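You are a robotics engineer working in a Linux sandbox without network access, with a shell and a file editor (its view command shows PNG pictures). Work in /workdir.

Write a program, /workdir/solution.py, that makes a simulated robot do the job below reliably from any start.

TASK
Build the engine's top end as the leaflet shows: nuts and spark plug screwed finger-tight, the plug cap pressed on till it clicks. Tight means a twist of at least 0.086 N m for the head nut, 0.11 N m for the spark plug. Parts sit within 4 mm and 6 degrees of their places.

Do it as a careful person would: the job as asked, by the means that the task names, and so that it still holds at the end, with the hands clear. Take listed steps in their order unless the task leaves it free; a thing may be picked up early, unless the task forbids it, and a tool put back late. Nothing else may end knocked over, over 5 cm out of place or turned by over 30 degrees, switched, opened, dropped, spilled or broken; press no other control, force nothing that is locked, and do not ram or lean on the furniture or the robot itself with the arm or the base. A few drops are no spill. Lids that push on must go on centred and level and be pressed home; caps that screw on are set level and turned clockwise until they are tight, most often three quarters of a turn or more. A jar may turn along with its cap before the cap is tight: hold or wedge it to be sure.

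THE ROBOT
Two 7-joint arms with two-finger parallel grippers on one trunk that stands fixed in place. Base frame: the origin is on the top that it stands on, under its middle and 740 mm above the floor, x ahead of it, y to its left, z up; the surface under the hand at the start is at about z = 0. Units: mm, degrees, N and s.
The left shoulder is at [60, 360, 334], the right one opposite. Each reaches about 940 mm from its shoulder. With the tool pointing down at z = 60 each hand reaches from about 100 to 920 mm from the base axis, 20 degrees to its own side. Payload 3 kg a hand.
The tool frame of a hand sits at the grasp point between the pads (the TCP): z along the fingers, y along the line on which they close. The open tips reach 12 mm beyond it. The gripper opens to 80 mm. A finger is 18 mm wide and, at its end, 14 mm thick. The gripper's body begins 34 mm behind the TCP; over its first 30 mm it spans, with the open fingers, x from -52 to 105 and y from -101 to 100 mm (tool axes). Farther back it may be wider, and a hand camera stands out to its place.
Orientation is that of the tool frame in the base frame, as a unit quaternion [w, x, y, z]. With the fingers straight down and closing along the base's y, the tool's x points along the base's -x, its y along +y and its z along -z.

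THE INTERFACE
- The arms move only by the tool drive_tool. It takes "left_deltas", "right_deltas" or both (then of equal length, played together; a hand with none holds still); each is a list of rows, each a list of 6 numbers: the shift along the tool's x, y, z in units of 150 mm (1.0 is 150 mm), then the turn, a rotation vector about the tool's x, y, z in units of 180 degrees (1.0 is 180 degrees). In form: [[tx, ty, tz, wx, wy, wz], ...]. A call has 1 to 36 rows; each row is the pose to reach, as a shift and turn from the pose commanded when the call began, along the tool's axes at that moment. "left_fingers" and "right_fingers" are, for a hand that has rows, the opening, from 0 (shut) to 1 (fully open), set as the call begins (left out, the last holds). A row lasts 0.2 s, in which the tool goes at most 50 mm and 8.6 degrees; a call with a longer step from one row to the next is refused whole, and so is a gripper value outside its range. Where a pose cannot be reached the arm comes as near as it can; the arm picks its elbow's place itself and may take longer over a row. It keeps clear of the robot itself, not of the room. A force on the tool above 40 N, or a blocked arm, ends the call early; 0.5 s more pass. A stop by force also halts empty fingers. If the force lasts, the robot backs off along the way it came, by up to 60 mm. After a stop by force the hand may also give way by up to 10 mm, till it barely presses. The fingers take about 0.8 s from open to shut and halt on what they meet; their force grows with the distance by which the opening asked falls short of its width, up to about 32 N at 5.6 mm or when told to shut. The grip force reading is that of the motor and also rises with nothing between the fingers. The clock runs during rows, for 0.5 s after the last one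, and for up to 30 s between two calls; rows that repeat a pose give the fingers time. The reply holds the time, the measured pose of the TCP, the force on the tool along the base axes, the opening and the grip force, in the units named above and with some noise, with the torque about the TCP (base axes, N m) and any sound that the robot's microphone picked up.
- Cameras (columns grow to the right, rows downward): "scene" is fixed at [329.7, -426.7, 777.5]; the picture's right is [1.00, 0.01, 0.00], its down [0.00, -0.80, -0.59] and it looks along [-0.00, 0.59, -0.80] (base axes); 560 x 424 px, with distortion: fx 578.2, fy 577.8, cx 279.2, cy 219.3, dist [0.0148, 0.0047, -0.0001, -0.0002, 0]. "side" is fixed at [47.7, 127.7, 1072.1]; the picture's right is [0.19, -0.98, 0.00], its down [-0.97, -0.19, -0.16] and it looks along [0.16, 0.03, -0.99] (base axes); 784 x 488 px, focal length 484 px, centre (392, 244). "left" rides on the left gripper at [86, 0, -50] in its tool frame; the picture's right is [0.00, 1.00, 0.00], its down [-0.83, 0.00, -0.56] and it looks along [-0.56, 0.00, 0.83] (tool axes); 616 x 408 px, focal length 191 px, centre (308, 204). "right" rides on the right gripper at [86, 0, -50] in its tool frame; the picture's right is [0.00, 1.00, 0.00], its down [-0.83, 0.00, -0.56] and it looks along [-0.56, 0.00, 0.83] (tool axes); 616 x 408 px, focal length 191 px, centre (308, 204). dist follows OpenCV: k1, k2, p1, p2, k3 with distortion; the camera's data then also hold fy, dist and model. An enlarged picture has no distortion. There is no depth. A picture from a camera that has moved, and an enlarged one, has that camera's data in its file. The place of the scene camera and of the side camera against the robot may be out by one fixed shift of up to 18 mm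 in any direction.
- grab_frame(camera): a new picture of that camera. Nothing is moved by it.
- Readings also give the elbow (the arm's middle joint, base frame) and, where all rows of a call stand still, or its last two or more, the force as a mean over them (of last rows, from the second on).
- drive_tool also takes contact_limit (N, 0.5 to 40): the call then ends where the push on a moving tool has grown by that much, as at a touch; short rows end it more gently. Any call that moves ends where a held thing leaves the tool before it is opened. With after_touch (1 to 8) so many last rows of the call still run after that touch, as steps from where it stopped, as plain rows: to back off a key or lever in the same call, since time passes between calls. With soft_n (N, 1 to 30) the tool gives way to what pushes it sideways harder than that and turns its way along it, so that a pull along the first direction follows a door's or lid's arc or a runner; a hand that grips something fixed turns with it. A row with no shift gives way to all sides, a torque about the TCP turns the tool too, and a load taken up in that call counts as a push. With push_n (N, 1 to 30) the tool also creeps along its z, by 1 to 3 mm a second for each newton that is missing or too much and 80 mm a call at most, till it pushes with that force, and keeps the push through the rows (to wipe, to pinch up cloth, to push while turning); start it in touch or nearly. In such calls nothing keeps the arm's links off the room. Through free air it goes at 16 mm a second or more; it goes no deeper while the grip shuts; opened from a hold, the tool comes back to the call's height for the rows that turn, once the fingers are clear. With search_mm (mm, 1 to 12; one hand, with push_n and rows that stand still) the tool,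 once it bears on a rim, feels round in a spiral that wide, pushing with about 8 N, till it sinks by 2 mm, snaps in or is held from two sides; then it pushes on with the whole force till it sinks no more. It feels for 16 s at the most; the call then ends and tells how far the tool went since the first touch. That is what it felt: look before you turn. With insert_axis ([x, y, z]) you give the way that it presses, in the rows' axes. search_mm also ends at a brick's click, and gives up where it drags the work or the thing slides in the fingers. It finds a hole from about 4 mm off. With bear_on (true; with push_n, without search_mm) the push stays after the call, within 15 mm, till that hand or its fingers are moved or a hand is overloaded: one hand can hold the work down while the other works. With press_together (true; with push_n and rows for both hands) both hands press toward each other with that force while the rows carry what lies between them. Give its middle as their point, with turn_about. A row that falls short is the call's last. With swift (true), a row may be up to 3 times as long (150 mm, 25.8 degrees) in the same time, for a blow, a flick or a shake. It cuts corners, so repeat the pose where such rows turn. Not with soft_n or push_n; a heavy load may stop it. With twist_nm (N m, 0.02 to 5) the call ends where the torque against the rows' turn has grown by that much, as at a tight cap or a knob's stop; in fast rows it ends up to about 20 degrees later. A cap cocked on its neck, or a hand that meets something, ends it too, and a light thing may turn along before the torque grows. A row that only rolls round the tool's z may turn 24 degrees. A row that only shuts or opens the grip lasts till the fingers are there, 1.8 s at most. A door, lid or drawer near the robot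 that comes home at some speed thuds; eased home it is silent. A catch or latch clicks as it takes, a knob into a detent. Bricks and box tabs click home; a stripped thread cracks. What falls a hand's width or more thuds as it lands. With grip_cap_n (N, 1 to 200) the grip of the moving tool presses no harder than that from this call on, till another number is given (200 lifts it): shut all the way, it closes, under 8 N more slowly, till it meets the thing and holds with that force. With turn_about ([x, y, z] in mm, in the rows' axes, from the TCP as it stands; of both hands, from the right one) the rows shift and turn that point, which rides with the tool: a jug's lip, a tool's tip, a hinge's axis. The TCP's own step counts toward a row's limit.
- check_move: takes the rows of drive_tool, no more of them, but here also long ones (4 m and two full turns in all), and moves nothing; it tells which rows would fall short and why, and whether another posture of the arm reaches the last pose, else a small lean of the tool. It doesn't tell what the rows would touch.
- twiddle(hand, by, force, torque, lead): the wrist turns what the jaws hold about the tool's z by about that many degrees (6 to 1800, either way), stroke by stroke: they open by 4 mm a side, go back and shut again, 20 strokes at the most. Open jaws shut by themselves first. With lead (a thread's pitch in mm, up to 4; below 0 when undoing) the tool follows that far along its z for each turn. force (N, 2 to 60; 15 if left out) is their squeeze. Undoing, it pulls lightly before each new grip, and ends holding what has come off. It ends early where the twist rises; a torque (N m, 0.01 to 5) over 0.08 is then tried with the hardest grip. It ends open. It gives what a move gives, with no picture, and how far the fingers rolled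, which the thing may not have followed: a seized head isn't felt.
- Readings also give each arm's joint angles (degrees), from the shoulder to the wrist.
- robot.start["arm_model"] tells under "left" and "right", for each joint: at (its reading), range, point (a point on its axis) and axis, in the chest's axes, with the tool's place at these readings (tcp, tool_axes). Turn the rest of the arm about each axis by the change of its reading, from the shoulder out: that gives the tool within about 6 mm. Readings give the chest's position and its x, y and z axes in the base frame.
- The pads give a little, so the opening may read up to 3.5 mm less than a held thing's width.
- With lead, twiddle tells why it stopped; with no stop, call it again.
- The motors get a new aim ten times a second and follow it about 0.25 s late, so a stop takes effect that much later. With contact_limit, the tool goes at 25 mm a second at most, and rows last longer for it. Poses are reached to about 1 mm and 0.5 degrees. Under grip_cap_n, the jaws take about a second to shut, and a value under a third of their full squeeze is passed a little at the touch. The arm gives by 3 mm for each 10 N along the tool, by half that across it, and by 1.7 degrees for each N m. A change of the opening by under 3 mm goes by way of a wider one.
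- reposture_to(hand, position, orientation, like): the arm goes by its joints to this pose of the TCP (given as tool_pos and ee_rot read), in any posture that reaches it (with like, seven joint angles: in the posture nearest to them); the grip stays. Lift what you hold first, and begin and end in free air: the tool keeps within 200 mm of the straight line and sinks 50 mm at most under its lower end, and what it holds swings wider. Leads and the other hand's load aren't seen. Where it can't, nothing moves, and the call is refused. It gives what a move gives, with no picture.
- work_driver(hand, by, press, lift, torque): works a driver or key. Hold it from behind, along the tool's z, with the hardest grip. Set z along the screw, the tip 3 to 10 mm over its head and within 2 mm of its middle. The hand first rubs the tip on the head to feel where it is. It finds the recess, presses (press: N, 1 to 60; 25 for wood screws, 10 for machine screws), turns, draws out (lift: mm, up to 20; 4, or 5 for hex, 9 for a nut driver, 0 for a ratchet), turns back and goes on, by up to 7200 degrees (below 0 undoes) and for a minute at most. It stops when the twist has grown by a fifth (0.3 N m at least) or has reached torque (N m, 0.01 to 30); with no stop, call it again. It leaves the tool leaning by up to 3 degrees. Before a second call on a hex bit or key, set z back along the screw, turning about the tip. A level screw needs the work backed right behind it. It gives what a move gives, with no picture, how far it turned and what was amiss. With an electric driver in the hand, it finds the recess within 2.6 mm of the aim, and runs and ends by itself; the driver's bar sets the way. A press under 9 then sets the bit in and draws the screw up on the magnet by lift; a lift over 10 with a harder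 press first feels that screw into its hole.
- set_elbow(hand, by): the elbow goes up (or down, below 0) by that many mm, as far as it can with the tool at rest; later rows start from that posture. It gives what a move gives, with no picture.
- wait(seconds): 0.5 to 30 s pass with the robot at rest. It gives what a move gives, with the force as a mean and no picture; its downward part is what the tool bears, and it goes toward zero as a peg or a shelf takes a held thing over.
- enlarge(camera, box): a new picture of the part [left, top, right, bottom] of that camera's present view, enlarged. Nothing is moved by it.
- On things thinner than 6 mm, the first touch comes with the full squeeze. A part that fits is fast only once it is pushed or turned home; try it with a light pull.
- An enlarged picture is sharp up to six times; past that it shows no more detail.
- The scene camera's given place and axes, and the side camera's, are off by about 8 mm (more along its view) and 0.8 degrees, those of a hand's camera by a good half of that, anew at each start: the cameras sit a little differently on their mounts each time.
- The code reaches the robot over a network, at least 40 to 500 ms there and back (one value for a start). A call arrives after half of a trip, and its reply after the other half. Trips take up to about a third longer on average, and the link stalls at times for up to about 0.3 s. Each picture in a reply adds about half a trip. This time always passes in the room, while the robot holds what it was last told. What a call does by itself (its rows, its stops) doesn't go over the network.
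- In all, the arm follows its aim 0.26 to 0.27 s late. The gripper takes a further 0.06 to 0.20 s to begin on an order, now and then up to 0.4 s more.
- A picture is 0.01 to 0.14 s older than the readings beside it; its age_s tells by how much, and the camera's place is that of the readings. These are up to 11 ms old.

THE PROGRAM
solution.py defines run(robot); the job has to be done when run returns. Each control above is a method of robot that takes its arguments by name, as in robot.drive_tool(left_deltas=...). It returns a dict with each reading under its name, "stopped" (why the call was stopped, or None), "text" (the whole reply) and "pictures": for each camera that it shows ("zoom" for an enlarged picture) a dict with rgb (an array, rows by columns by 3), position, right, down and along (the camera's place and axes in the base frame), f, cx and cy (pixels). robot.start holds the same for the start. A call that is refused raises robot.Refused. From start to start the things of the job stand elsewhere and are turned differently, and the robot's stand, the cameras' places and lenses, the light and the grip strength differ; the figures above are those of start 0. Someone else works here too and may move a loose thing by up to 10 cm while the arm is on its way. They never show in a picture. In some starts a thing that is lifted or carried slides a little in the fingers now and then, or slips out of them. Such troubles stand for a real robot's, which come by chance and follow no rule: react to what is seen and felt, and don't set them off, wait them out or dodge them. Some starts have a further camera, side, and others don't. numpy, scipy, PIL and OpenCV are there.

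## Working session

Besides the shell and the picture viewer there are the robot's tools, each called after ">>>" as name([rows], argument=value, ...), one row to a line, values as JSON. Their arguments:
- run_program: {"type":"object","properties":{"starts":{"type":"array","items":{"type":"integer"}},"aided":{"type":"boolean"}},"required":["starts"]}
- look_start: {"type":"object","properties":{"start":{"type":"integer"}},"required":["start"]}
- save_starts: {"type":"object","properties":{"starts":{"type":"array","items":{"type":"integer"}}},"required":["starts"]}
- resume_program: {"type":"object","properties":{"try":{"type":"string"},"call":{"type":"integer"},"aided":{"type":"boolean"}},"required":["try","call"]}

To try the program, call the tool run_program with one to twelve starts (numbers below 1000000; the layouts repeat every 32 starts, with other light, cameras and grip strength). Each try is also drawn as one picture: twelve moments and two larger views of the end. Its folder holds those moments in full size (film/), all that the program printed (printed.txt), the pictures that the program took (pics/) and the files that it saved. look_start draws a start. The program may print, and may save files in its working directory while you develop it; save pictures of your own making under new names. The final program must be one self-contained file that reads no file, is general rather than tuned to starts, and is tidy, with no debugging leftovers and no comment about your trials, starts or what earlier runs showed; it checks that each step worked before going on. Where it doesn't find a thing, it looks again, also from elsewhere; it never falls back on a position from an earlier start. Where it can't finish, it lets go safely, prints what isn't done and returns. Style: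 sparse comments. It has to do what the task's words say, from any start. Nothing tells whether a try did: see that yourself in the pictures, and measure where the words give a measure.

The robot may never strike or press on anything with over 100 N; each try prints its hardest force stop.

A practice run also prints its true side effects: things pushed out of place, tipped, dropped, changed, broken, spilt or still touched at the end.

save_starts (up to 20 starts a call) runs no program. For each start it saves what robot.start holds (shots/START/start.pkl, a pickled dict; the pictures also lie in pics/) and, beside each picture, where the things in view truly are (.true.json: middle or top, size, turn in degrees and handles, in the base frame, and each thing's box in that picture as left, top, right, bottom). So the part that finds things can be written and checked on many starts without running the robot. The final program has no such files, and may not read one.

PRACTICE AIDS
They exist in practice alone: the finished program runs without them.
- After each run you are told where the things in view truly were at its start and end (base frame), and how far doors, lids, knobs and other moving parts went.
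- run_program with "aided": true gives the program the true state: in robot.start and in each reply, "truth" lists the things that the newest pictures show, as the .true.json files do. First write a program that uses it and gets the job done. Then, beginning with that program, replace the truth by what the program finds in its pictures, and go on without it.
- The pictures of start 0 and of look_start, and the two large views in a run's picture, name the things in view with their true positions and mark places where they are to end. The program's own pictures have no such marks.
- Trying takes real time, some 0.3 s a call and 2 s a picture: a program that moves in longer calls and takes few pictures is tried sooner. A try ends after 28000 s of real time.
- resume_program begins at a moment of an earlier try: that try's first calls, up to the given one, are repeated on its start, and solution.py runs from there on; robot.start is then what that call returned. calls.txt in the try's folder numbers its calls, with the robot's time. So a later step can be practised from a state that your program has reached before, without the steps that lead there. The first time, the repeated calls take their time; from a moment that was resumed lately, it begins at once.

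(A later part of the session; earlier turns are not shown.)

```bash
cd /workdir && cat src/90_job*
```

```text
class Seat:
    """Where a part goes on the engine, with the heights of its foot as it enters, as the hand stops, and at rest."""

    def __init__(self, name, place, yaws, entry, stop, rest, push=4.0, pitch=0.0, torque=0.0):
        self.kind, self.place, self.yaws = KINDS[name], place, yaws
        self.entry, self.stop, self.rest = entry, stop, rest
        self.push, self.pitch, self.torque = push, pitch, torque
        self.clicks = name == "plug cap"
        self.slides = stop > rest and not pitch and not self.clicks
        self.slack = min(5.0, 0.38 * (entry - stop))

    def pose(self, height, yaw=None):
        return upright((*self.place, height), self.yaws[0] if yaw is None else yaw)


LEAFLET_STEPS = [
    Seat("reed valve", (0, POCKET_Y), (90, 270), POCKET_TOP, 54, 54),
    *[Seat("dowel", stud, ANY, STUD_TOP, 159, 93, 3.5) for stud in STUDS[::2]],
    Seat("base gasket", (0, 0), SQUARE, STUD_TOP, 166, DECK, 2.5),
    Seat("barrel", (0, 0), (-90,), STUD_TOP, 101.5, 101.5, 6),
    Seat("head gasket", (0, 0), SQUARE, STUD_TOP, 172, 167.5, 2.5),
    Seat("head", (0, 0), (90, 270), STUD_TOP, 169, 169, 5),
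    *[Seat("nut", stud, ANY, STUD_TOP, 199, 193, pitch=1.0, torque=0.11) for stud in STUDS],
    Seat("spark plug", (0, 0), ANY, 193, 186.6, 180.6, pitch=1.25, torque=0.14),
    Seat("plug cap", (0, 0), ANY, 253, 216.6, 215.6)]


class Job:
    def __init__(self, robot):
        self.cell = Cell(robot)
        self.finder, self.planner = Finder(self.cell), Planner(self.cell)
        self.hands = Hands(self.cell, self.finder, self.planner)
        self.built = []

    @property
    def turner(self):
        """The arm that turns the threads: the one farther off, whose elbow has room for the strokes."""
        return max(self.cell.ready, key=lambda arm: norm(arm.shoulder - self.cell.engine.p))

    def own(self, arm, pose):
        """A pose on the engine as this arm measured it."""
        return arm.engine @ self.cell.engine.inv @ pose

    def shut_in(self, thing):
        """Whether the engine will have grown over a loose part by the time that it is needed."""
        cell, steps = self.cell, LEAFLET_STEPS[len(self.built):]
        before = steps[:max(k for k, seat in enumerate(steps) if seat.kind is thing.kind)]
        if not before or norm((thing.middle - cell.engine.p)[:2]) > 260:
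            return False
        with cell.supposing([thing], [s.within(cell.engine @ seat.pose(seat.rest)) for seat in before for s in seat.kind.solids]):
            return not self.planner.liftable(thing, 40)

    def think_ahead(self, seat):
        """Before a bulky part goes on, moves away the loose parts that it would shut in."""
        stuck = []
        for _ in range(10 if seat.kind.name in ("reed valve", "barrel") else 0):
            thing = next((t for t in self.cell.things if t not in stuck and self.shut_in(t)), None)
            if thing is None:
                break
            if not self.hands.relocate(thing):
                stuck.append(thing)

    def fetch(self, seat):
        """Gets a part for a seat into a hand, by way of a better place if need be: (arm, goal)."""
        cell, kind = self.cell, seat.kind
        goals = [(0, [cell.engine @ seat.pose(z, yaw) for z in (seat.entry + 8, seat.stop)]) for yaw in seat.yaws]
        ways = [(0, [self.turner]), (100, None)] if seat.pitch else [(45, None), (100, None)]
        for _ in range(12):
            if not any(thing.kind is kind for thing in cell.things):
                self.finder.search(kind)
            things = [thing for thing in cell.things if thing.kind is kind]
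            if not things:
                raise Failed(f"the {kind.name} was not found")
            for (lean, arms), thing in itertools.product(ways, things):
                choice = self.planner.choose(thing, goals, lean, arms)
                if choice:
                    arm, grip, goal = choice
                    if self.hands.take(arm, thing, grip):
                        return arm, goal
                    break
            else:
                if not any(self.hands.relocate(thing) for thing in things):
                    self.planner.barred.clear()
                    self.finder.missed += things
                    cell.things = [thing for thing in cell.things if thing not in things]
                    cell.lost += [(kind, thing.middle) for thing in things]
                    raise Failed(f"no hand gets at the {kind.name}")
        raise Failed(f"the {kind.name} could not be picked up")

    def host(self, arm, seat):
        """The shape that shows best where a seat is, its pose as this arm takes it, and its name."""
        name = {"spark plug": "head", "plug cap": "spark plug", "nut": "head"}.get(seat.kind.name)
        for thing in self.built:
            if thing.kind.name == name:
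                return thing.kind.shape, self.own(arm, thing.pose), name
        return ENGINE, arm.engine, "engine"

    def line_up(self, arm, seat, goal):
        """Sets the held part just over its seat, by one view that shows both."""
        view = self.hands.measure(arm)
        shape, pose, name = self.host(arm, seat)
        view = self.cell.screened(view, (name,)).behind([s.within(arm.carried) for s in seat.kind.solids])
        shift, fit = register(view, shape, pose, doubt=0.5)
        log("host", shift, fit, pose.p - arm.engine.p)
        note(view, {"engine": "ENGINE"}.get(name, name), pose + shift)
        sight = goal.p - view.pose.p
        goal += shift - sight * shift[2] / sight[2]
        if name != "engine" and not any(seat.place):
            goal += (pose.p - arm.engine.p) * LEVEL
        arm.move((goal - 3 * Z) @ arm.held.inv)

    def bring(self, seat):
        """Fetches a part and feeds it into its seat; gives the arm that holds it."""
        self.think_ahead(seat)
        arm, goal = self.fetch(seat)
        goal = [self.own(arm, pose) for pose in goal]
        self.cell.go(arm, [pose @ arm.held.inv for pose in goal])
        arm.weigh()
        for firm in (1, 1, 1.5, 2):
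            if arm.carried.p[2] > arm.engine.p[2] + seat.entry - 7:
                arm.shift(Z * (goal[0].p[2] - arm.carried.p[2]), 5)
                self.line_up(arm, seat, goal[0])
            else:
                arm.shift(5 * Z, 2)
                self.hands.measure(arm)
            if self.hands.feed(arm, seat, seat.stop, firm * seat.push) or seat.pitch and self.hands.resists(arm):
                return arm
        raise Failed(f"the {seat.kind.name} does not go in")

    def regrip(self, seat, thing):
        """Takes hold of a part that is on its seat but not home, and feeds it farther; gives the arm."""
        hands, height = self.hands, self.cell.engine.local(thing.pose.p)[2]
        stop = min(seat.stop, height - 5.5) if seat.slides else seat.stop
        goals = [(0, [thing.pose + 3 * Z, thing.pose + min(0, stop - height) * Z])]
        choice = seat.pitch and self.planner.choose(thing, goals, 0, [self.turner])
        choice = choice or self.planner.choose(thing, goals, 0 if seat.pitch else 80)
        if not choice:
            raise Failed(f"no hand gets at the {seat.kind.name} on its seat")
        arm, grip, _ = choice
        log("regrip", seat.kind.name, arm.side, grip.pose.p, height)
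        thing = Thing(thing.kind, self.own(arm, thing.pose))
        if not (hands.hover(arm, thing.pose @ grip.pose, grip.opening) and hands.descend(arm, thing.pose @ grip.pose)):
            raise Failed(f"the hand did not get to the {seat.kind.name} on its seat")
        arm.weigh()
        hands.seize(arm, thing, grip)
        if height > stop + 1.5 and not hands.feed(arm, seat, stop, 1.5 * seat.push):
            raise Failed(f"the {seat.kind.name} goes no farther")
        return arm

    def screw(self, arm, seat):
        """Turns the held part down till it is tight; False if this hand is not placed for that."""
        if (arm.pose @ Pose(R=DOWN)).tilt > 5 or norm(arm.held.p[:2]) > 4:
            return False
        foot, arm.thing = arm.held.p, None
        for _ in range(7):
            following = arm.engine.local(arm.pose.at(foot))[2] > seat.rest - 1
            reply = self.cell.call("twiddle", hand=arm.side, by=1500, lead=seat.pitch if following else 0.1, torque=seat.torque, force=15)
            arm.aim, why = arm.pose, reply["stopped"] or ""
            log("twiddle", reply["fingers rolled"], why, arm.engine.local(arm.pose.at(foot)), arm.force, arm.q, arm.link_gap(arm.q[None]))
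            if "twist" in why:
                return True
            if why:
                break
        arm.grip(arm.width + 9)
        return False

    def press(self, arm):
        """Presses the held cap on till it clicks, or is found to be fast already."""
        for _ in range(14):
            reply = arm.shift(-1.5 * Z, hold=1)
            log("press", arm.force, arm.engine.local(arm.carried.p), reply.get("heard"))
            if reply.get("heard"):
                return True
            if arm.force[2] > 28:
                break
        return self.hands.resists(arm)

    def withdraw(self, arm, seat):
        if arm.thing:
            self.hands.let_go(arm)
        arm.shift(Z * max(10, max(STUD_TOP, seat.stop + seat.kind.top) + 32 - arm.pose.p[2]))

    def inspect(self, seat):
        """The part as it sits on its seat, or None if it does not show there from any of three sides."""
        cell, kind, sides = self.cell, seat.kind, []
        top = cell.engine.at((*seat.place, seat.rest + kind.top))
        heights = np.arange(seat.rest - 1, min(seat.entry + 2, seat.rest + (40 if seat.slides else 70)))
        for _ in range(3 if seat.slides else 2):
            arm, whole = cell.close_view(top, kind.size + 80, 45, sides, ("engine",) * int(kind.size > 60))
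            if arm is None:
                break
            shape, pose, name = self.host(arm, seat)
            frame = arm.engine + register(cell.screened(whole, (name,)), shape, pose, doubt=0.5)[0]
            view = cell.screened(whole, ("engine",)).behind([s.grown(-0.3).within(arm.engine) for s in CASE[1:4]])
            poses = [frame @ seat.pose(h) for h in heights]
            if kind.name == "dowel":
                scores = rim_scores(view, poses)
            elif seat.slides:
                tint = tinted(GASKET_FACE, *((-1, -0.08) if kind.name == "base gasket" else (0.15, 1)), 6)
                scores = np.array([2.0 * tint(view, pose, kind.shape) for pose in poses])
            else:
                poses, scores = edge_scores(kind, view, poses)
            pose = poses[scores.argmax()]
            log("inspect", kind.name, frame.p - arm.engine.p, frame.local(pose.p) - seat.pose(seat.rest).p, scores.max(), scores[:12])
            note(view, kind.name, pose)
            if scores.max() > 1:
                high = frame.local(pose.p)[2] - seat.rest
                if high < (1.5 if seat.pitch else 3.5):
                    pose -= high * Z
                if not seat.slides and kind.period:
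                    start = pose
                    pose = nudged(start, adjust(kind.shape, [view], lambda x, _: nudged(start, x), (1, 1, 0.02, 0.02, 0.02, 3), (1, 0.5, 0.25)))
                    log("  sits", frame.local(pose.p) - seat.pose(seat.rest).p, wrap(pose.yaw - frame.yaw, 90))
                return Thing(kind, cell.engine @ frame.inv @ pose)
        return None

    def free_hand(self, arm, seat):
        """Leaves a held part on its seat if it has entered it, else puts it down on the bench."""
        cell = self.cell
        cell.call("wait", seconds=1)
        foot = arm.engine.local(arm.carried.p)
        if arm.opening < 0.5 * arm.width:
            cell.lost.append((arm.thing.kind, arm.carried.p))
            arm.thing = None
            arm.grip(arm.width + 6)
        elif arm.thing.kind is seat.kind and norm(foot[:2] - seat.place) < 4 and seat.rest - 5 < foot[2] < seat.entry - 3:
            self.withdraw(arm, seat)
        else:
            cell.rise(arm)
            choice = self.planner.placing(arm, arm.thing, Grip(arm.held.inv, arm.width, 80), self.planner.clearings(arm.thing), {})
            self.hands.set_down(arm, choice[1] if choice else [arm.thing.pose + Z * h for h in (40, 0)])

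    def recover(self, seat):
        for arm, _ in itertools.product(self.cell.arms, range(3)):
            if arm.thing:
                with contextlib.suppress(Failed):
                    self.free_hand(arm, seat)
        if any(arm.thing for arm in self.cell.arms):
            raise Failed("a part could not be put down")

    def attempt(self, seat, thing):
        """Brings a part to its seat, or on from where it sticks there; True if all felt right to the end."""
        try:
            arm = self.regrip(seat, thing) if thing else self.bring(seat)
            if seat.pitch:
                fast = bool(thing or arm is self.turner) and self.screw(arm, seat)
            else:
                fast = not seat.clicks or self.press(arm)
            self.withdraw(arm, seat)
            return fast
        except Failed as trouble:
            log("TROUBLE", trouble)
            self.recover(seat)
            return False

    def mount(self, seat):
        """Does one step of the leaflet, going on from wherever a mishap leaves the part."""
        cell, finder, kind = self.cell, self.finder, seat.kind
        seated = Thing(kind, cell.engine @ seat.pose(seat.rest))
        thing, retries, unseen = None, 0, 0
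        for count in range(9):
            retries += bool(thing)
            fast = self.attempt(seat, thing)
            lost, cell.lost = cell.lost, []
            if count % 3 == 2:
                finder.missed.clear()
            thing = self.inspect(seat) if finder.missing(kind) > 0 else None
            if thing and thing.pose.p[2] < seated.pose.p[2] + 1 and (fast or not (seat.pitch or seat.clicks)):
                return thing
            if thing and seat.slides and (retries > 1 or kind.name != "dowel"):
                return seated
            for other, place in lost + [(kind, seated.middle)] * (not any(k is kind for k, _ in lost)):
                if finder.missing(other) > 0 and not (thing and other is kind):
                    finder.search(other, place)
            if fast and not thing and finder.missing(kind) > 0:
                return seated  # felt to go home, and it lies nowhere else
            unseen += not (thing or any(other.kind is kind for other in cell.things))
            if unseen == 3:
                raise Failed(f"the {kind.name} was not found")
        raise Failed(f"the {kind.name} could not be fitted")

    def build(self):
        cell = self.cell
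        for seat in LEAFLET_STEPS[len(self.built):]:
            thing = self.mount(seat)
            self.built.append(thing)
            cell.wanted.remove(seat.kind.name)
            cell.fixed[seat.kind.name] = cell.fixed.get(seat.kind.name, []) + thing.solids()

    def finish(self):
        """Lets go of whatever is held, on what is below it, and lifts the hands clear."""
        for arm in self.cell.arms:
            with contextlib.suppress(Failed):
                if arm.thing:
                    arm.weigh()
                    self.hands.lower(arm, -5, 3)
                    self.hands.let_go(arm)
            arm.thing = None
            with contextlib.suppress(Failed):
                self.cell.rise(arm)
```

```bash
cd /workdir && cat src/85_hands* src/80_grip*
```

```text
SIDE_STIFFNESS, DOWN_STIFFNESS, TWIST_GIVE = 6.6, 3.0, 1.7
LEVEL = vec(1, 1, 0)
WIPE = [(r * turn(Z, 327 * r) @ X, 0.8 * r * np.sin(k / 2)) for k, r in enumerate(np.sqrt(0.3 * np.arange(1, 32)))]


class Hands:
    """What the hands do with one thing: take it, feed it in, put it down or draw it aside."""

    def __init__(self, cell, finder, planner):
        self.cell, self.finder, self.planner = cell, finder, planner

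    def hover(self, arm, tool, opening):
        """Brings the hand over a pose; False, and that pose is not chosen again, if it does not get there."""
        arm.grip(opening)
        try:
            self.cell.go(arm, [tool + Z * HOVER, tool])
            return True
        except Failed as trouble:
            log(trouble)
            self.planner.barred.append((arm, tool))
            return False

    def descend(self, arm, tool):
        arm.move(tool + Z * 40)
        arm.move(tool, 5, contact_limit=6)
        if norm(arm.pose.p - tool.p) < 3:
            return True
        log("blocked", arm.pose.p - tool.p, arm.force)
        self.planner.barred.append((arm, tool))
        arm.move(tool + Z * HOVER)
        return False

    def touch(self, arm, push, depth):
        """Lowers the empty hand by small steps till it bears with `push`; False if it meets nothing within `depth`."""
        arm.weigh()
        for _ in range(int(depth / 0.7)):
            if arm.force[2] > push:
                return True
            arm.shift(-0.7 * Z)
        return False

    def seize(self, arm, thing, grip):
        if arm.pose.at(finger_skin(arm.opening))[:, 2].min() > thing.pose.at(thing.kind.corners)[:, 2].max() - 2:
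            self.touch(arm, 2, 4)
        arm.grip(0)
        held = arm.pose.inv @ thing.pose
        log("gripped", arm.opening, arm.force, held.p)
        if abs(arm.opening - grip.width) > 4.5:
            arm.grip(grip.opening)
            arm.shift(Z * HOVER)
            self.cell.lost.append((thing.kind, thing.middle))
            self.finder.missed.append(thing)
            raise Failed(f"the {thing.kind.name} was not gripped")
        arm.thing, arm.held, arm.width = thing, held + Y * (grip.pose.inv.p - held.p)[1], arm.opening

    def check_place(self, arm, thing, views, reach):
        """Looks whether a thing still lies as was planned for; if not, backs off and finds it again."""
        kind, planned = thing.kind, thing.pose
        views.insert(0, self.cell.look(arm, thing.middle, 1.1 * kind.size + 20))
        there = self.finder.confirm(thing, views, reach)
        moved = norm(thing.pose.at(kind.skin) - planned.at(kind.skin), axis=1).max()
        if there and moved < 4 + kind.size / 50:
            return True
        log("moved", there, moved)
        if not reach:
            arm.shift(Z * HOVER)
        if not there:
            self.cell.things.remove(thing)
            self.finder.search(kind, thing.middle, [self.cell.look(arm)])
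        return False

    def take(self, arm, thing, grip):
        """Picks a thing up. False if it turns out to lie otherwise than was planned for."""
        views = []
        log("take", thing.kind.name, arm.side, (thing.pose @ grip.pose @ Pose(R=DOWN)).tilt, grip.pose.p, grip.opening, self.cell.engine.local(thing.pose.p), thing.pose.tilt)
        if not (self.hover(arm, thing.pose @ grip.pose, grip.opening) and self.check_place(arm, thing, views, 8)
                and self.descend(arm, thing.pose @ grip.pose) and self.check_place(arm, thing, views, 0)):
            return False
        arm.move(thing.pose @ grip.pose, 10)
        self.cell.things.remove(thing)
        self.seize(arm, thing, grip)
        arm.shift(Z * 45, 10)
        return True

    def measure(self, arm):
        """Finds how the held thing sits in the fingers, and gives the view of it."""
        kind, tool, held = arm.thing.kind, arm.pose, arm.held
        whole = self.cell.look(arm, (tool @ held).p + Z * (kind.top / 2 - 8), kind.size + 40)
        view = self.cell.screened(whole)
        spread = (1, 0.5, 1, 2, 3, 3 if kind.period else 0.05)

        def fitted(start):
            x = adjust(kind.shape, [view], lambda x, _: tool @ nudged(start, x, np.zeros(3)), spread, (1.5, 0.8, 0.4, 0.25, 0.2))
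            pose = nudged(start, x, np.zeros(3))
            return match(kind.shape, [view], [tool @ pose], 0.3)[0] / kind.usual, pose

        fit, arm.held = fitted(held)
        log("in hand", arm.held.p - held.p, rotvec(arm.held.R @ held.R.T), fit, arm.opening)
        if fit < SURE:
            sag = -tool.R[2]
            slid, pose = max((fitted(nudged(held, np.r_[drop * sag, 0, swing, 0], np.zeros(3)))
                              for drop in (0, 3, 6) for swing in (0, -7, 7, -14, 14)), key=lambda f: f[0])
            log("  slid?", pose.p - held.p, rotvec(pose.R @ held.R.T), slid)
            if slid > fit + 0.15:
                arm.held = pose
        note(view, kind.name, tool @ arm.held)
        return whole

    def lower(self, arm, floor, push):
        """Lowers the held thing, giving way to the sides, till its foot is at the height `floor` or it bears with `push`."""
        calm = 0
        for _ in range(150):
            foot, force = arm.carried.p, arm.force
            if force[2] > push or foot[2] < floor + 0.4:
                break
            twist = arm.read("ft_torque")[2] - np.cross(foot - arm.pose.p, force)[2] / 1000
            side = force * LEVEL / SIDE_STIFFNESS * (norm(force[:2]) > 1.5)
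            calm = 0 if force[2] > 1.8 else min(calm, 5) if side.any() else calm + 1
            far = calm > 7 and foot[2] - floor > 3
            down = min(foot[2] - floor, 8 * (calm - 7), 30) if far else np.clip((push + 1 - force[2]) / DOWN_STIFFNESS, 0.5, 1.2)
            step = np.r_[side - down * Z, 0, 0, TWIST_GIVE * twist * (abs(twist) > 0.08)]
            stopped = arm.move(nudged(arm.aim, step, foot), 1.5, **{"contact_limit": push + 1} if far else {})["stopped"]
            if stopped:
                calm = 0
            trace(arm, "lower", down, stopped)

    def resists(self, arm):
        """Whether the held thing stays where it is under a light pull."""
        start, height = arm.aim, arm.pose.p[2]
        arm.shift(Z * (arm.force[2] + 3) / DOWN_STIFFNESS)
        for _ in range(3):
            if arm.force[2] < -2.5 or arm.pose.p[2] > height + 2:
                break
            arm.shift(0.7 * Z)
        held = arm.force[2] < -2.5
        log("pull", held, arm.force, arm.pose.p[2] - height)
        arm.move(start)
        return held

    def wipe(self, arm, goal, push):
        """Takes the held thing, as it bears on something, a short step toward a pose.

        It slides there; but a slim, tall thing would swing in the fingers, so that hops.
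        """
        kind, now, aimed = arm.thing.kind, arm.carried, arm.aim @ arm.held
        hops = kind.top > 40 and kind.size < 100
        miss = (goal.p - now.p) * LEVEL
        step = (now.p - aimed.p) * LEVEL + miss * min(1, (2.5 if hops else 1.2) / (norm(miss) + 1e-6))
        spin = wrap(now.yaw - aimed.yaw) + np.clip(wrap(goal.yaw - now.yaw), -0.7, 0.7)
        there = nudged(arm.aim, np.r_[step + Z * (arm.force[2] - push - 1) / DOWN_STIFFNESS, 0, 0, spin * (kind.period > 60)], aimed.p)
        up = Z * (arm.force[2] / DOWN_STIFFNESS + 1.2)
        arm.drive([arm.row(pose) for pose in [arm.aim + up, arm.aim + up, there + up, there + up] * int(hops) + [there]])

    def feed(self, arm, seat, stop, push):
        """Feeds the held thing down till its foot is at the height `stop`, wiping round where it catches; False if it fails."""
        line, bottom = (arm.aim @ arm.held).p, arm.engine.p[2] + stop
        caught, anchor, ways = np.inf, None, []
        for count in range(130):
            self.lower(arm, bottom - (0 if seat.slides else 3), push)
            now = arm.carried
            short, astray = now.p[2] - bottom, norm((now.p - line)[:2])
            if astray > 5.5 or seat.pitch and short < -2.5:
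                log("astray", short, now.p - line)
                return False
            if short < seat.slack or seat.pitch and short < 1.8 and count % 3 == 0 and self.resists(arm):
                log("fed", count, short, (now.p - line) @ turn(Z, arm.pose.yaw), arm.force)
                return True
            if now.p[2] < caught - 1.5:
                log("caught", count, short, (now.p - line) @ turn(Z, arm.pose.yaw), arm.force)
                caught, anchor, ways = now.p[2], arm.aim @ arm.held, list(WIPE)
            if not ways:
                break
            shift, spin = ways.pop(0)
            self.wipe(arm, Pose(anchor.p + shift, turn(Z, spin) @ anchor.R), push)
            trace(arm, "wipe", 0, None)
        log("not fed", short)
        return False

    def let_go(self, arm):
        thing = arm.thing
        thing.pose, arm.thing = arm.carried, None
        arm.grip(arm.opening + (8 if thing.kind.size < 80 else 14))
        return thing

    def set_down(self, arm, goal):
        self.cell.go(arm, [pose @ arm.held.inv for pose in goal])
        self.measure(arm)
        arm.move((goal[-1] + Z * 6) @ arm.held.inv, 10)
        arm.weigh()
        self.lower(arm, goal[-1].p[2] - 5, 2.5)
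        log("set down", arm.engine.local(arm.carried.p), arm.force)
        thing = self.let_go(arm)
        thing.pose = goal[-1] + (thing.pose.p - goal[-1].p) * LEVEL
        self.cell.things.append(thing)
        arm.shift(Z * HOVER)

    def drag(self, arm, thing, tool, shift):
        """Draws a thing along the bench with the shut fingers pressing on its top."""
        planned = thing.pose.p
        log("drag", thing.kind.name, arm.side, (tool @ Pose(R=DOWN)).tilt, self.cell.engine.local(planned), shift)
        if not (self.hover(arm, tool, 30) and self.check_place(arm, thing, [], 8)):
            return
        tool += thing.pose.p - planned
        arm.grip(0)
        if not self.descend(arm, tool + 4 * Z):
            return
        if self.touch(arm, 10, 12):
            start = arm.pose.p
            arm.shift(shift, 4, contact_limit=25)
            log("dragged", arm.pose.p - start, arm.force)
            thing.pose += (arm.pose.p - start) * LEVEL
        arm.shift(Z * HOVER, 10)
        arm.grip(40)
        self.check_place(arm, thing, [], 20)

    def relocate(self, thing, depth=0):
        """Does one thing toward getting a part into the open: moves it, or what is in the way. False if nothing can be done."""
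        planner = self.planner
        choice = planner.removal(thing)
        if not choice and depth < 2 and any(self.relocate(other, depth + 1) for other in planner.blockers(thing)):
            return True
        choice = choice or planner.removal(thing, scant=True)
        if choice:
            arm, grip, goal = choice
            if self.take(arm, thing, grip):
                self.set_down(arm, goal)
            return True
        way = planner.dragging(thing)
        if way:
            self.drag(way[0], thing, *way[1:])
        return bool(way)


HOVER = 70.0
ANY, SQUARE = range(0, 360, 30), range(0, 360, 90)


class Grip:
    """A way to hold a thing: the tool's pose in the thing's frame, and the width between the fingers."""

    def __init__(self, pose, width, opening):
        self.pose, self.width, self.opening = pose, width, opening


class Planner:
    """Chooses the arm and the grip with which a thing is taken and put elsewhere."""

    def __init__(self, cell):
        self.cell = cell
        self.barred = []

    def allowed(self, arm, tool):
        return not any(arm is other and norm(tool.p - pose.p) < 25 and norm(rotvec(tool.R.T @ pose.R)) < 25 for other, pose in self.barred)

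    def round_about(self, thing):
        room = self.cell.solids((thing, "bench")) + [s for arm in self.cell.arms for s in arm.base]
        return [s for s in room if s.distance(thing.middle) < 350]

    @staticmethod
    def hand_room(room, way, opening):
        tips = gap(room, np.array([p.at(finger_skin(opening)) for p in way]), most=20).min() + 1
        return min(tips, gap(room, np.array([p.at(HAND_SKIN) for p in way]), most=20).min()) if tips > 0 else tips

    def grips(self, thing, lean, scant):
        """The grips of this lean, either way, that leave the hand room, each with a penalty, best first."""
        kind, found = thing.kind, []
        room = self.round_about(thing)
        lowest = min(1.5, thing.pose.at(kind.corners)[:, 2].max() - 3)
        for hold in kind.scant_holds if scant else kind.holds:
            for yaw, signed in itertools.product(hold.yaws, {lean, -lean}):
                tool = thing.pose @ hand_pose(hold.point, yaw, signed) @ Pose(hold.offset)
                slant = (tool @ Pose(R=DOWN)).tilt
                if slant > 82 or abs(tool.R[2, 1]) > 0.1 + 0.4 * (lean == 0):
                    continue
                for opening in (min(80, hold.width + 14), hold.width + 7):
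                    tool += Z * max(0, max(lowest, 0) - tool.at(finger_skin(opening))[:, 2].min())
                    hull = tool.at(HAND_HULL)
                    if hull[:, 2].min() < 4 or gap(room, hull, most=5) < 2 or gap(HAND, tool.local(thing.pose.at(kind.skin)), most=5) < 1:
                        break
                    clear = self.hand_room(room, [tool + Z * h for h in (0, 15, 40, HOVER)], opening)
                    if clear > 2:
                        penalty = hold.penalty + 1.5 * lean + slant + 300 / clear - 15 + 30 * (opening < hold.width + 10)
                        found.append((penalty, Grip(thing.pose.inv @ tool, hold.width, opening)))
                        break
        return sorted(found, key=lambda f: f[0])

    def placing(self, arm, thing, grip, goals, memo):
        """The best of some goals, each a penalty and a thing's poses from first to last, for a grip: (cost, goal) or None."""
        best = None
        shell = np.vstack([HAND_SKIN, finger_skin(min(80, grip.width + 8))])
        for penalty, goal in goals:
            if best and penalty + 60 > best[0]:
                break
            tools = [p @ grip.pose for p in goal]
            key = (arm.side, *(tools[-1].p / 3).round(), *(tools[-1].R * 8).round().ravel())
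            if key not in memo:
                way = [tools[0].toward(tools[-1], k) for k in (0, 0.5, 0.8, 1)]
                clear = arm.hand_gap(way, shell, (thing, "bench"), False).min()
                free = clear > 0.5 and tools[-1].at(HAND_HULL)[:, 2].min() > 4 and tools[-1].at(shell)[:, 2].min() > -1
                plan = free and self.cell.plan(arm, tools, grip.pose.local(thing.kind.skin))
                memo[key] = plan and plan[0] + 4 * max(0, 10 - clear)
            if memo[key] and (best is None or memo[key] + penalty < best[0]):
                best = memo[key] + penalty, goal
        return best

    def choose(self, thing, goals, most_lean=180, arms=None, scant=False):
        """The best (arm, grip, goal) for taking a thing to one of some goals, or None."""
        options, memo = [], {}
        for lean in range(0, most_lean + 1, 5 if scant else 10):
            for penalty, grip in self.grips(thing, lean, scant):
                if options and (penalty > min(o[1] for o in options) + 25 or len(options) > 15):
                    break
                tool = thing.pose @ grip.pose
                for arm in arms or self.cell.ready:
                    taking = self.allowed(arm, tool) and self.cell.plan(arm, [tool + Z * HOVER, tool])
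                    placing = taking and self.placing(arm, thing, grip, goals, memo)
                    if placing:
                        options.append((penalty + taking[0] + placing[0], penalty, arm, grip, placing[1]))
            if options and min(o[1] for o in options) < 3.5 * lean + 50:
                break
        return min(options, key=lambda o: o[0])[2:] if options else None

    def clearings(self, thing, rest=Pose()):
        """Goals that set a thing down on the emptiest places of the bench."""
        cell = self.cell
        spots = cell.engine.at(grid((-240, 160), (-380, 330), 20))
        room = cell.solids(("bench", thing)) + [s for arm in cell.arms for s in arm.base]
        tall = [s for s in room if s.distance(s.pose.p * vec(1, 1, 0) + 65 * Z) < 25 or s.pose.p[2] > 65]
        if thing.kind.top > 40:
            tall += [post(5, 0, 70, *other.middle[:2]) for other in cell.things if other is not thing]
        clear = gap(room, spots[:, None] + 10 * Z, most=150) - thing.kind.size / 2
        far = norm(spots - thing.middle, axis=1)
        cost = 3 * np.maximum(45 - clear, 0) + 150 - gap(tall, spots[:, None] + 50 * Z, most=150) + 0.05 * far
        cost[(clear < 15) | (far < 40)] = np.inf
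        goals = []
        while len(goals) < 60 and np.isfinite(cost.min()):
            spot, penalty = spots[cost.argmin()], cost.min()
            goals += [(penalty, [upright(spot + Z * h, yaw) @ rest for h in (40, 0)]) for yaw in ANY]
            cost[norm(spots - spot, axis=1) < 110] = np.inf
        return goals

    def removal(self, thing, scant=False):
        """How to stand a thing on a free place or, if that takes too much of a turn, to lay it there."""
        rest = thing.kind.laid(turn(Y, 90)) if thing.pose.tilt > 135 else Pose()
        choice = self.choose(thing, self.clearings(thing, rest), scant=scant)
        if not choice and 60 < thing.pose.tilt <= 135:
            choice = self.choose(thing, self.clearings(thing, thing.kind.laid(thing.pose.R)), scant=scant)
        return choice

    def liftable(self, thing, slant=80, scant=False):
        return bool(self.choose(thing, [(0, [thing.pose + Z * HOVER] * 2)], int(thing.pose.tilt + slant), scant=scant))

    def blockers(self, thing):
        """The loose things that keep the hands from a thing."""
        cell = self.cell
        others = sorted((t for t in cell.things if t is not thing), key=lambda t: norm(t.middle - thing.middle))
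        near = [t for t in others if norm(t.middle - thing.middle) < 250]

        def free_without(gone):
            with cell.supposing([t for t in cell.things if t not in gone]):
                return self.liftable(thing) or self.liftable(thing, scant=True)

        if not free_without(near):
            return []
        for other in near[::-1]:
            if free_without([t for t in near if t is not other]):
                near.remove(other)
        return near

    def dragging(self, thing):
        """How to draw a thing, with the fingertips on top of it, to where it can be gripped: (arm, tool, shift) or None."""
        cell, room = self.cell, self.round_about(thing)
        skin = thing.pose.at(thing.kind.skin)
        top = np.r_[thing.middle[:2], skin[:, 2].max() + 12]
        for length, bearing in itertools.product((35, 60, 85, 110), ANY):
            shift = turn(Z, bearing) @ X * length
            if gap(room, skin + Z + np.linspace(0.15, 1, 7)[:, None, None] * shift).min() < min(5, gap(room, skin + Z)):
                continue
            with cell.supposing([t for t in cell.things if t is not thing]):
                if not self.liftable(Thing(thing.kind, thing.pose + 0.8 * shift), 20):
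                    continue
            for lean, yaw, arm in itertools.product((0, 15, -15, 30, -30), range(0, 360, 15), cell.ready):
                tool = hand_pose(top, yaw, lean)
                way = [tool + Z * HOVER, tool, tool + shift / 2, tool + shift, tool + shift + Z * HOVER]
                if self.allowed(arm, tool) and self.hand_room(room, way, 0) > 6 and cell.plan(arm, way):
                    return arm, tool, shift
        return None
```

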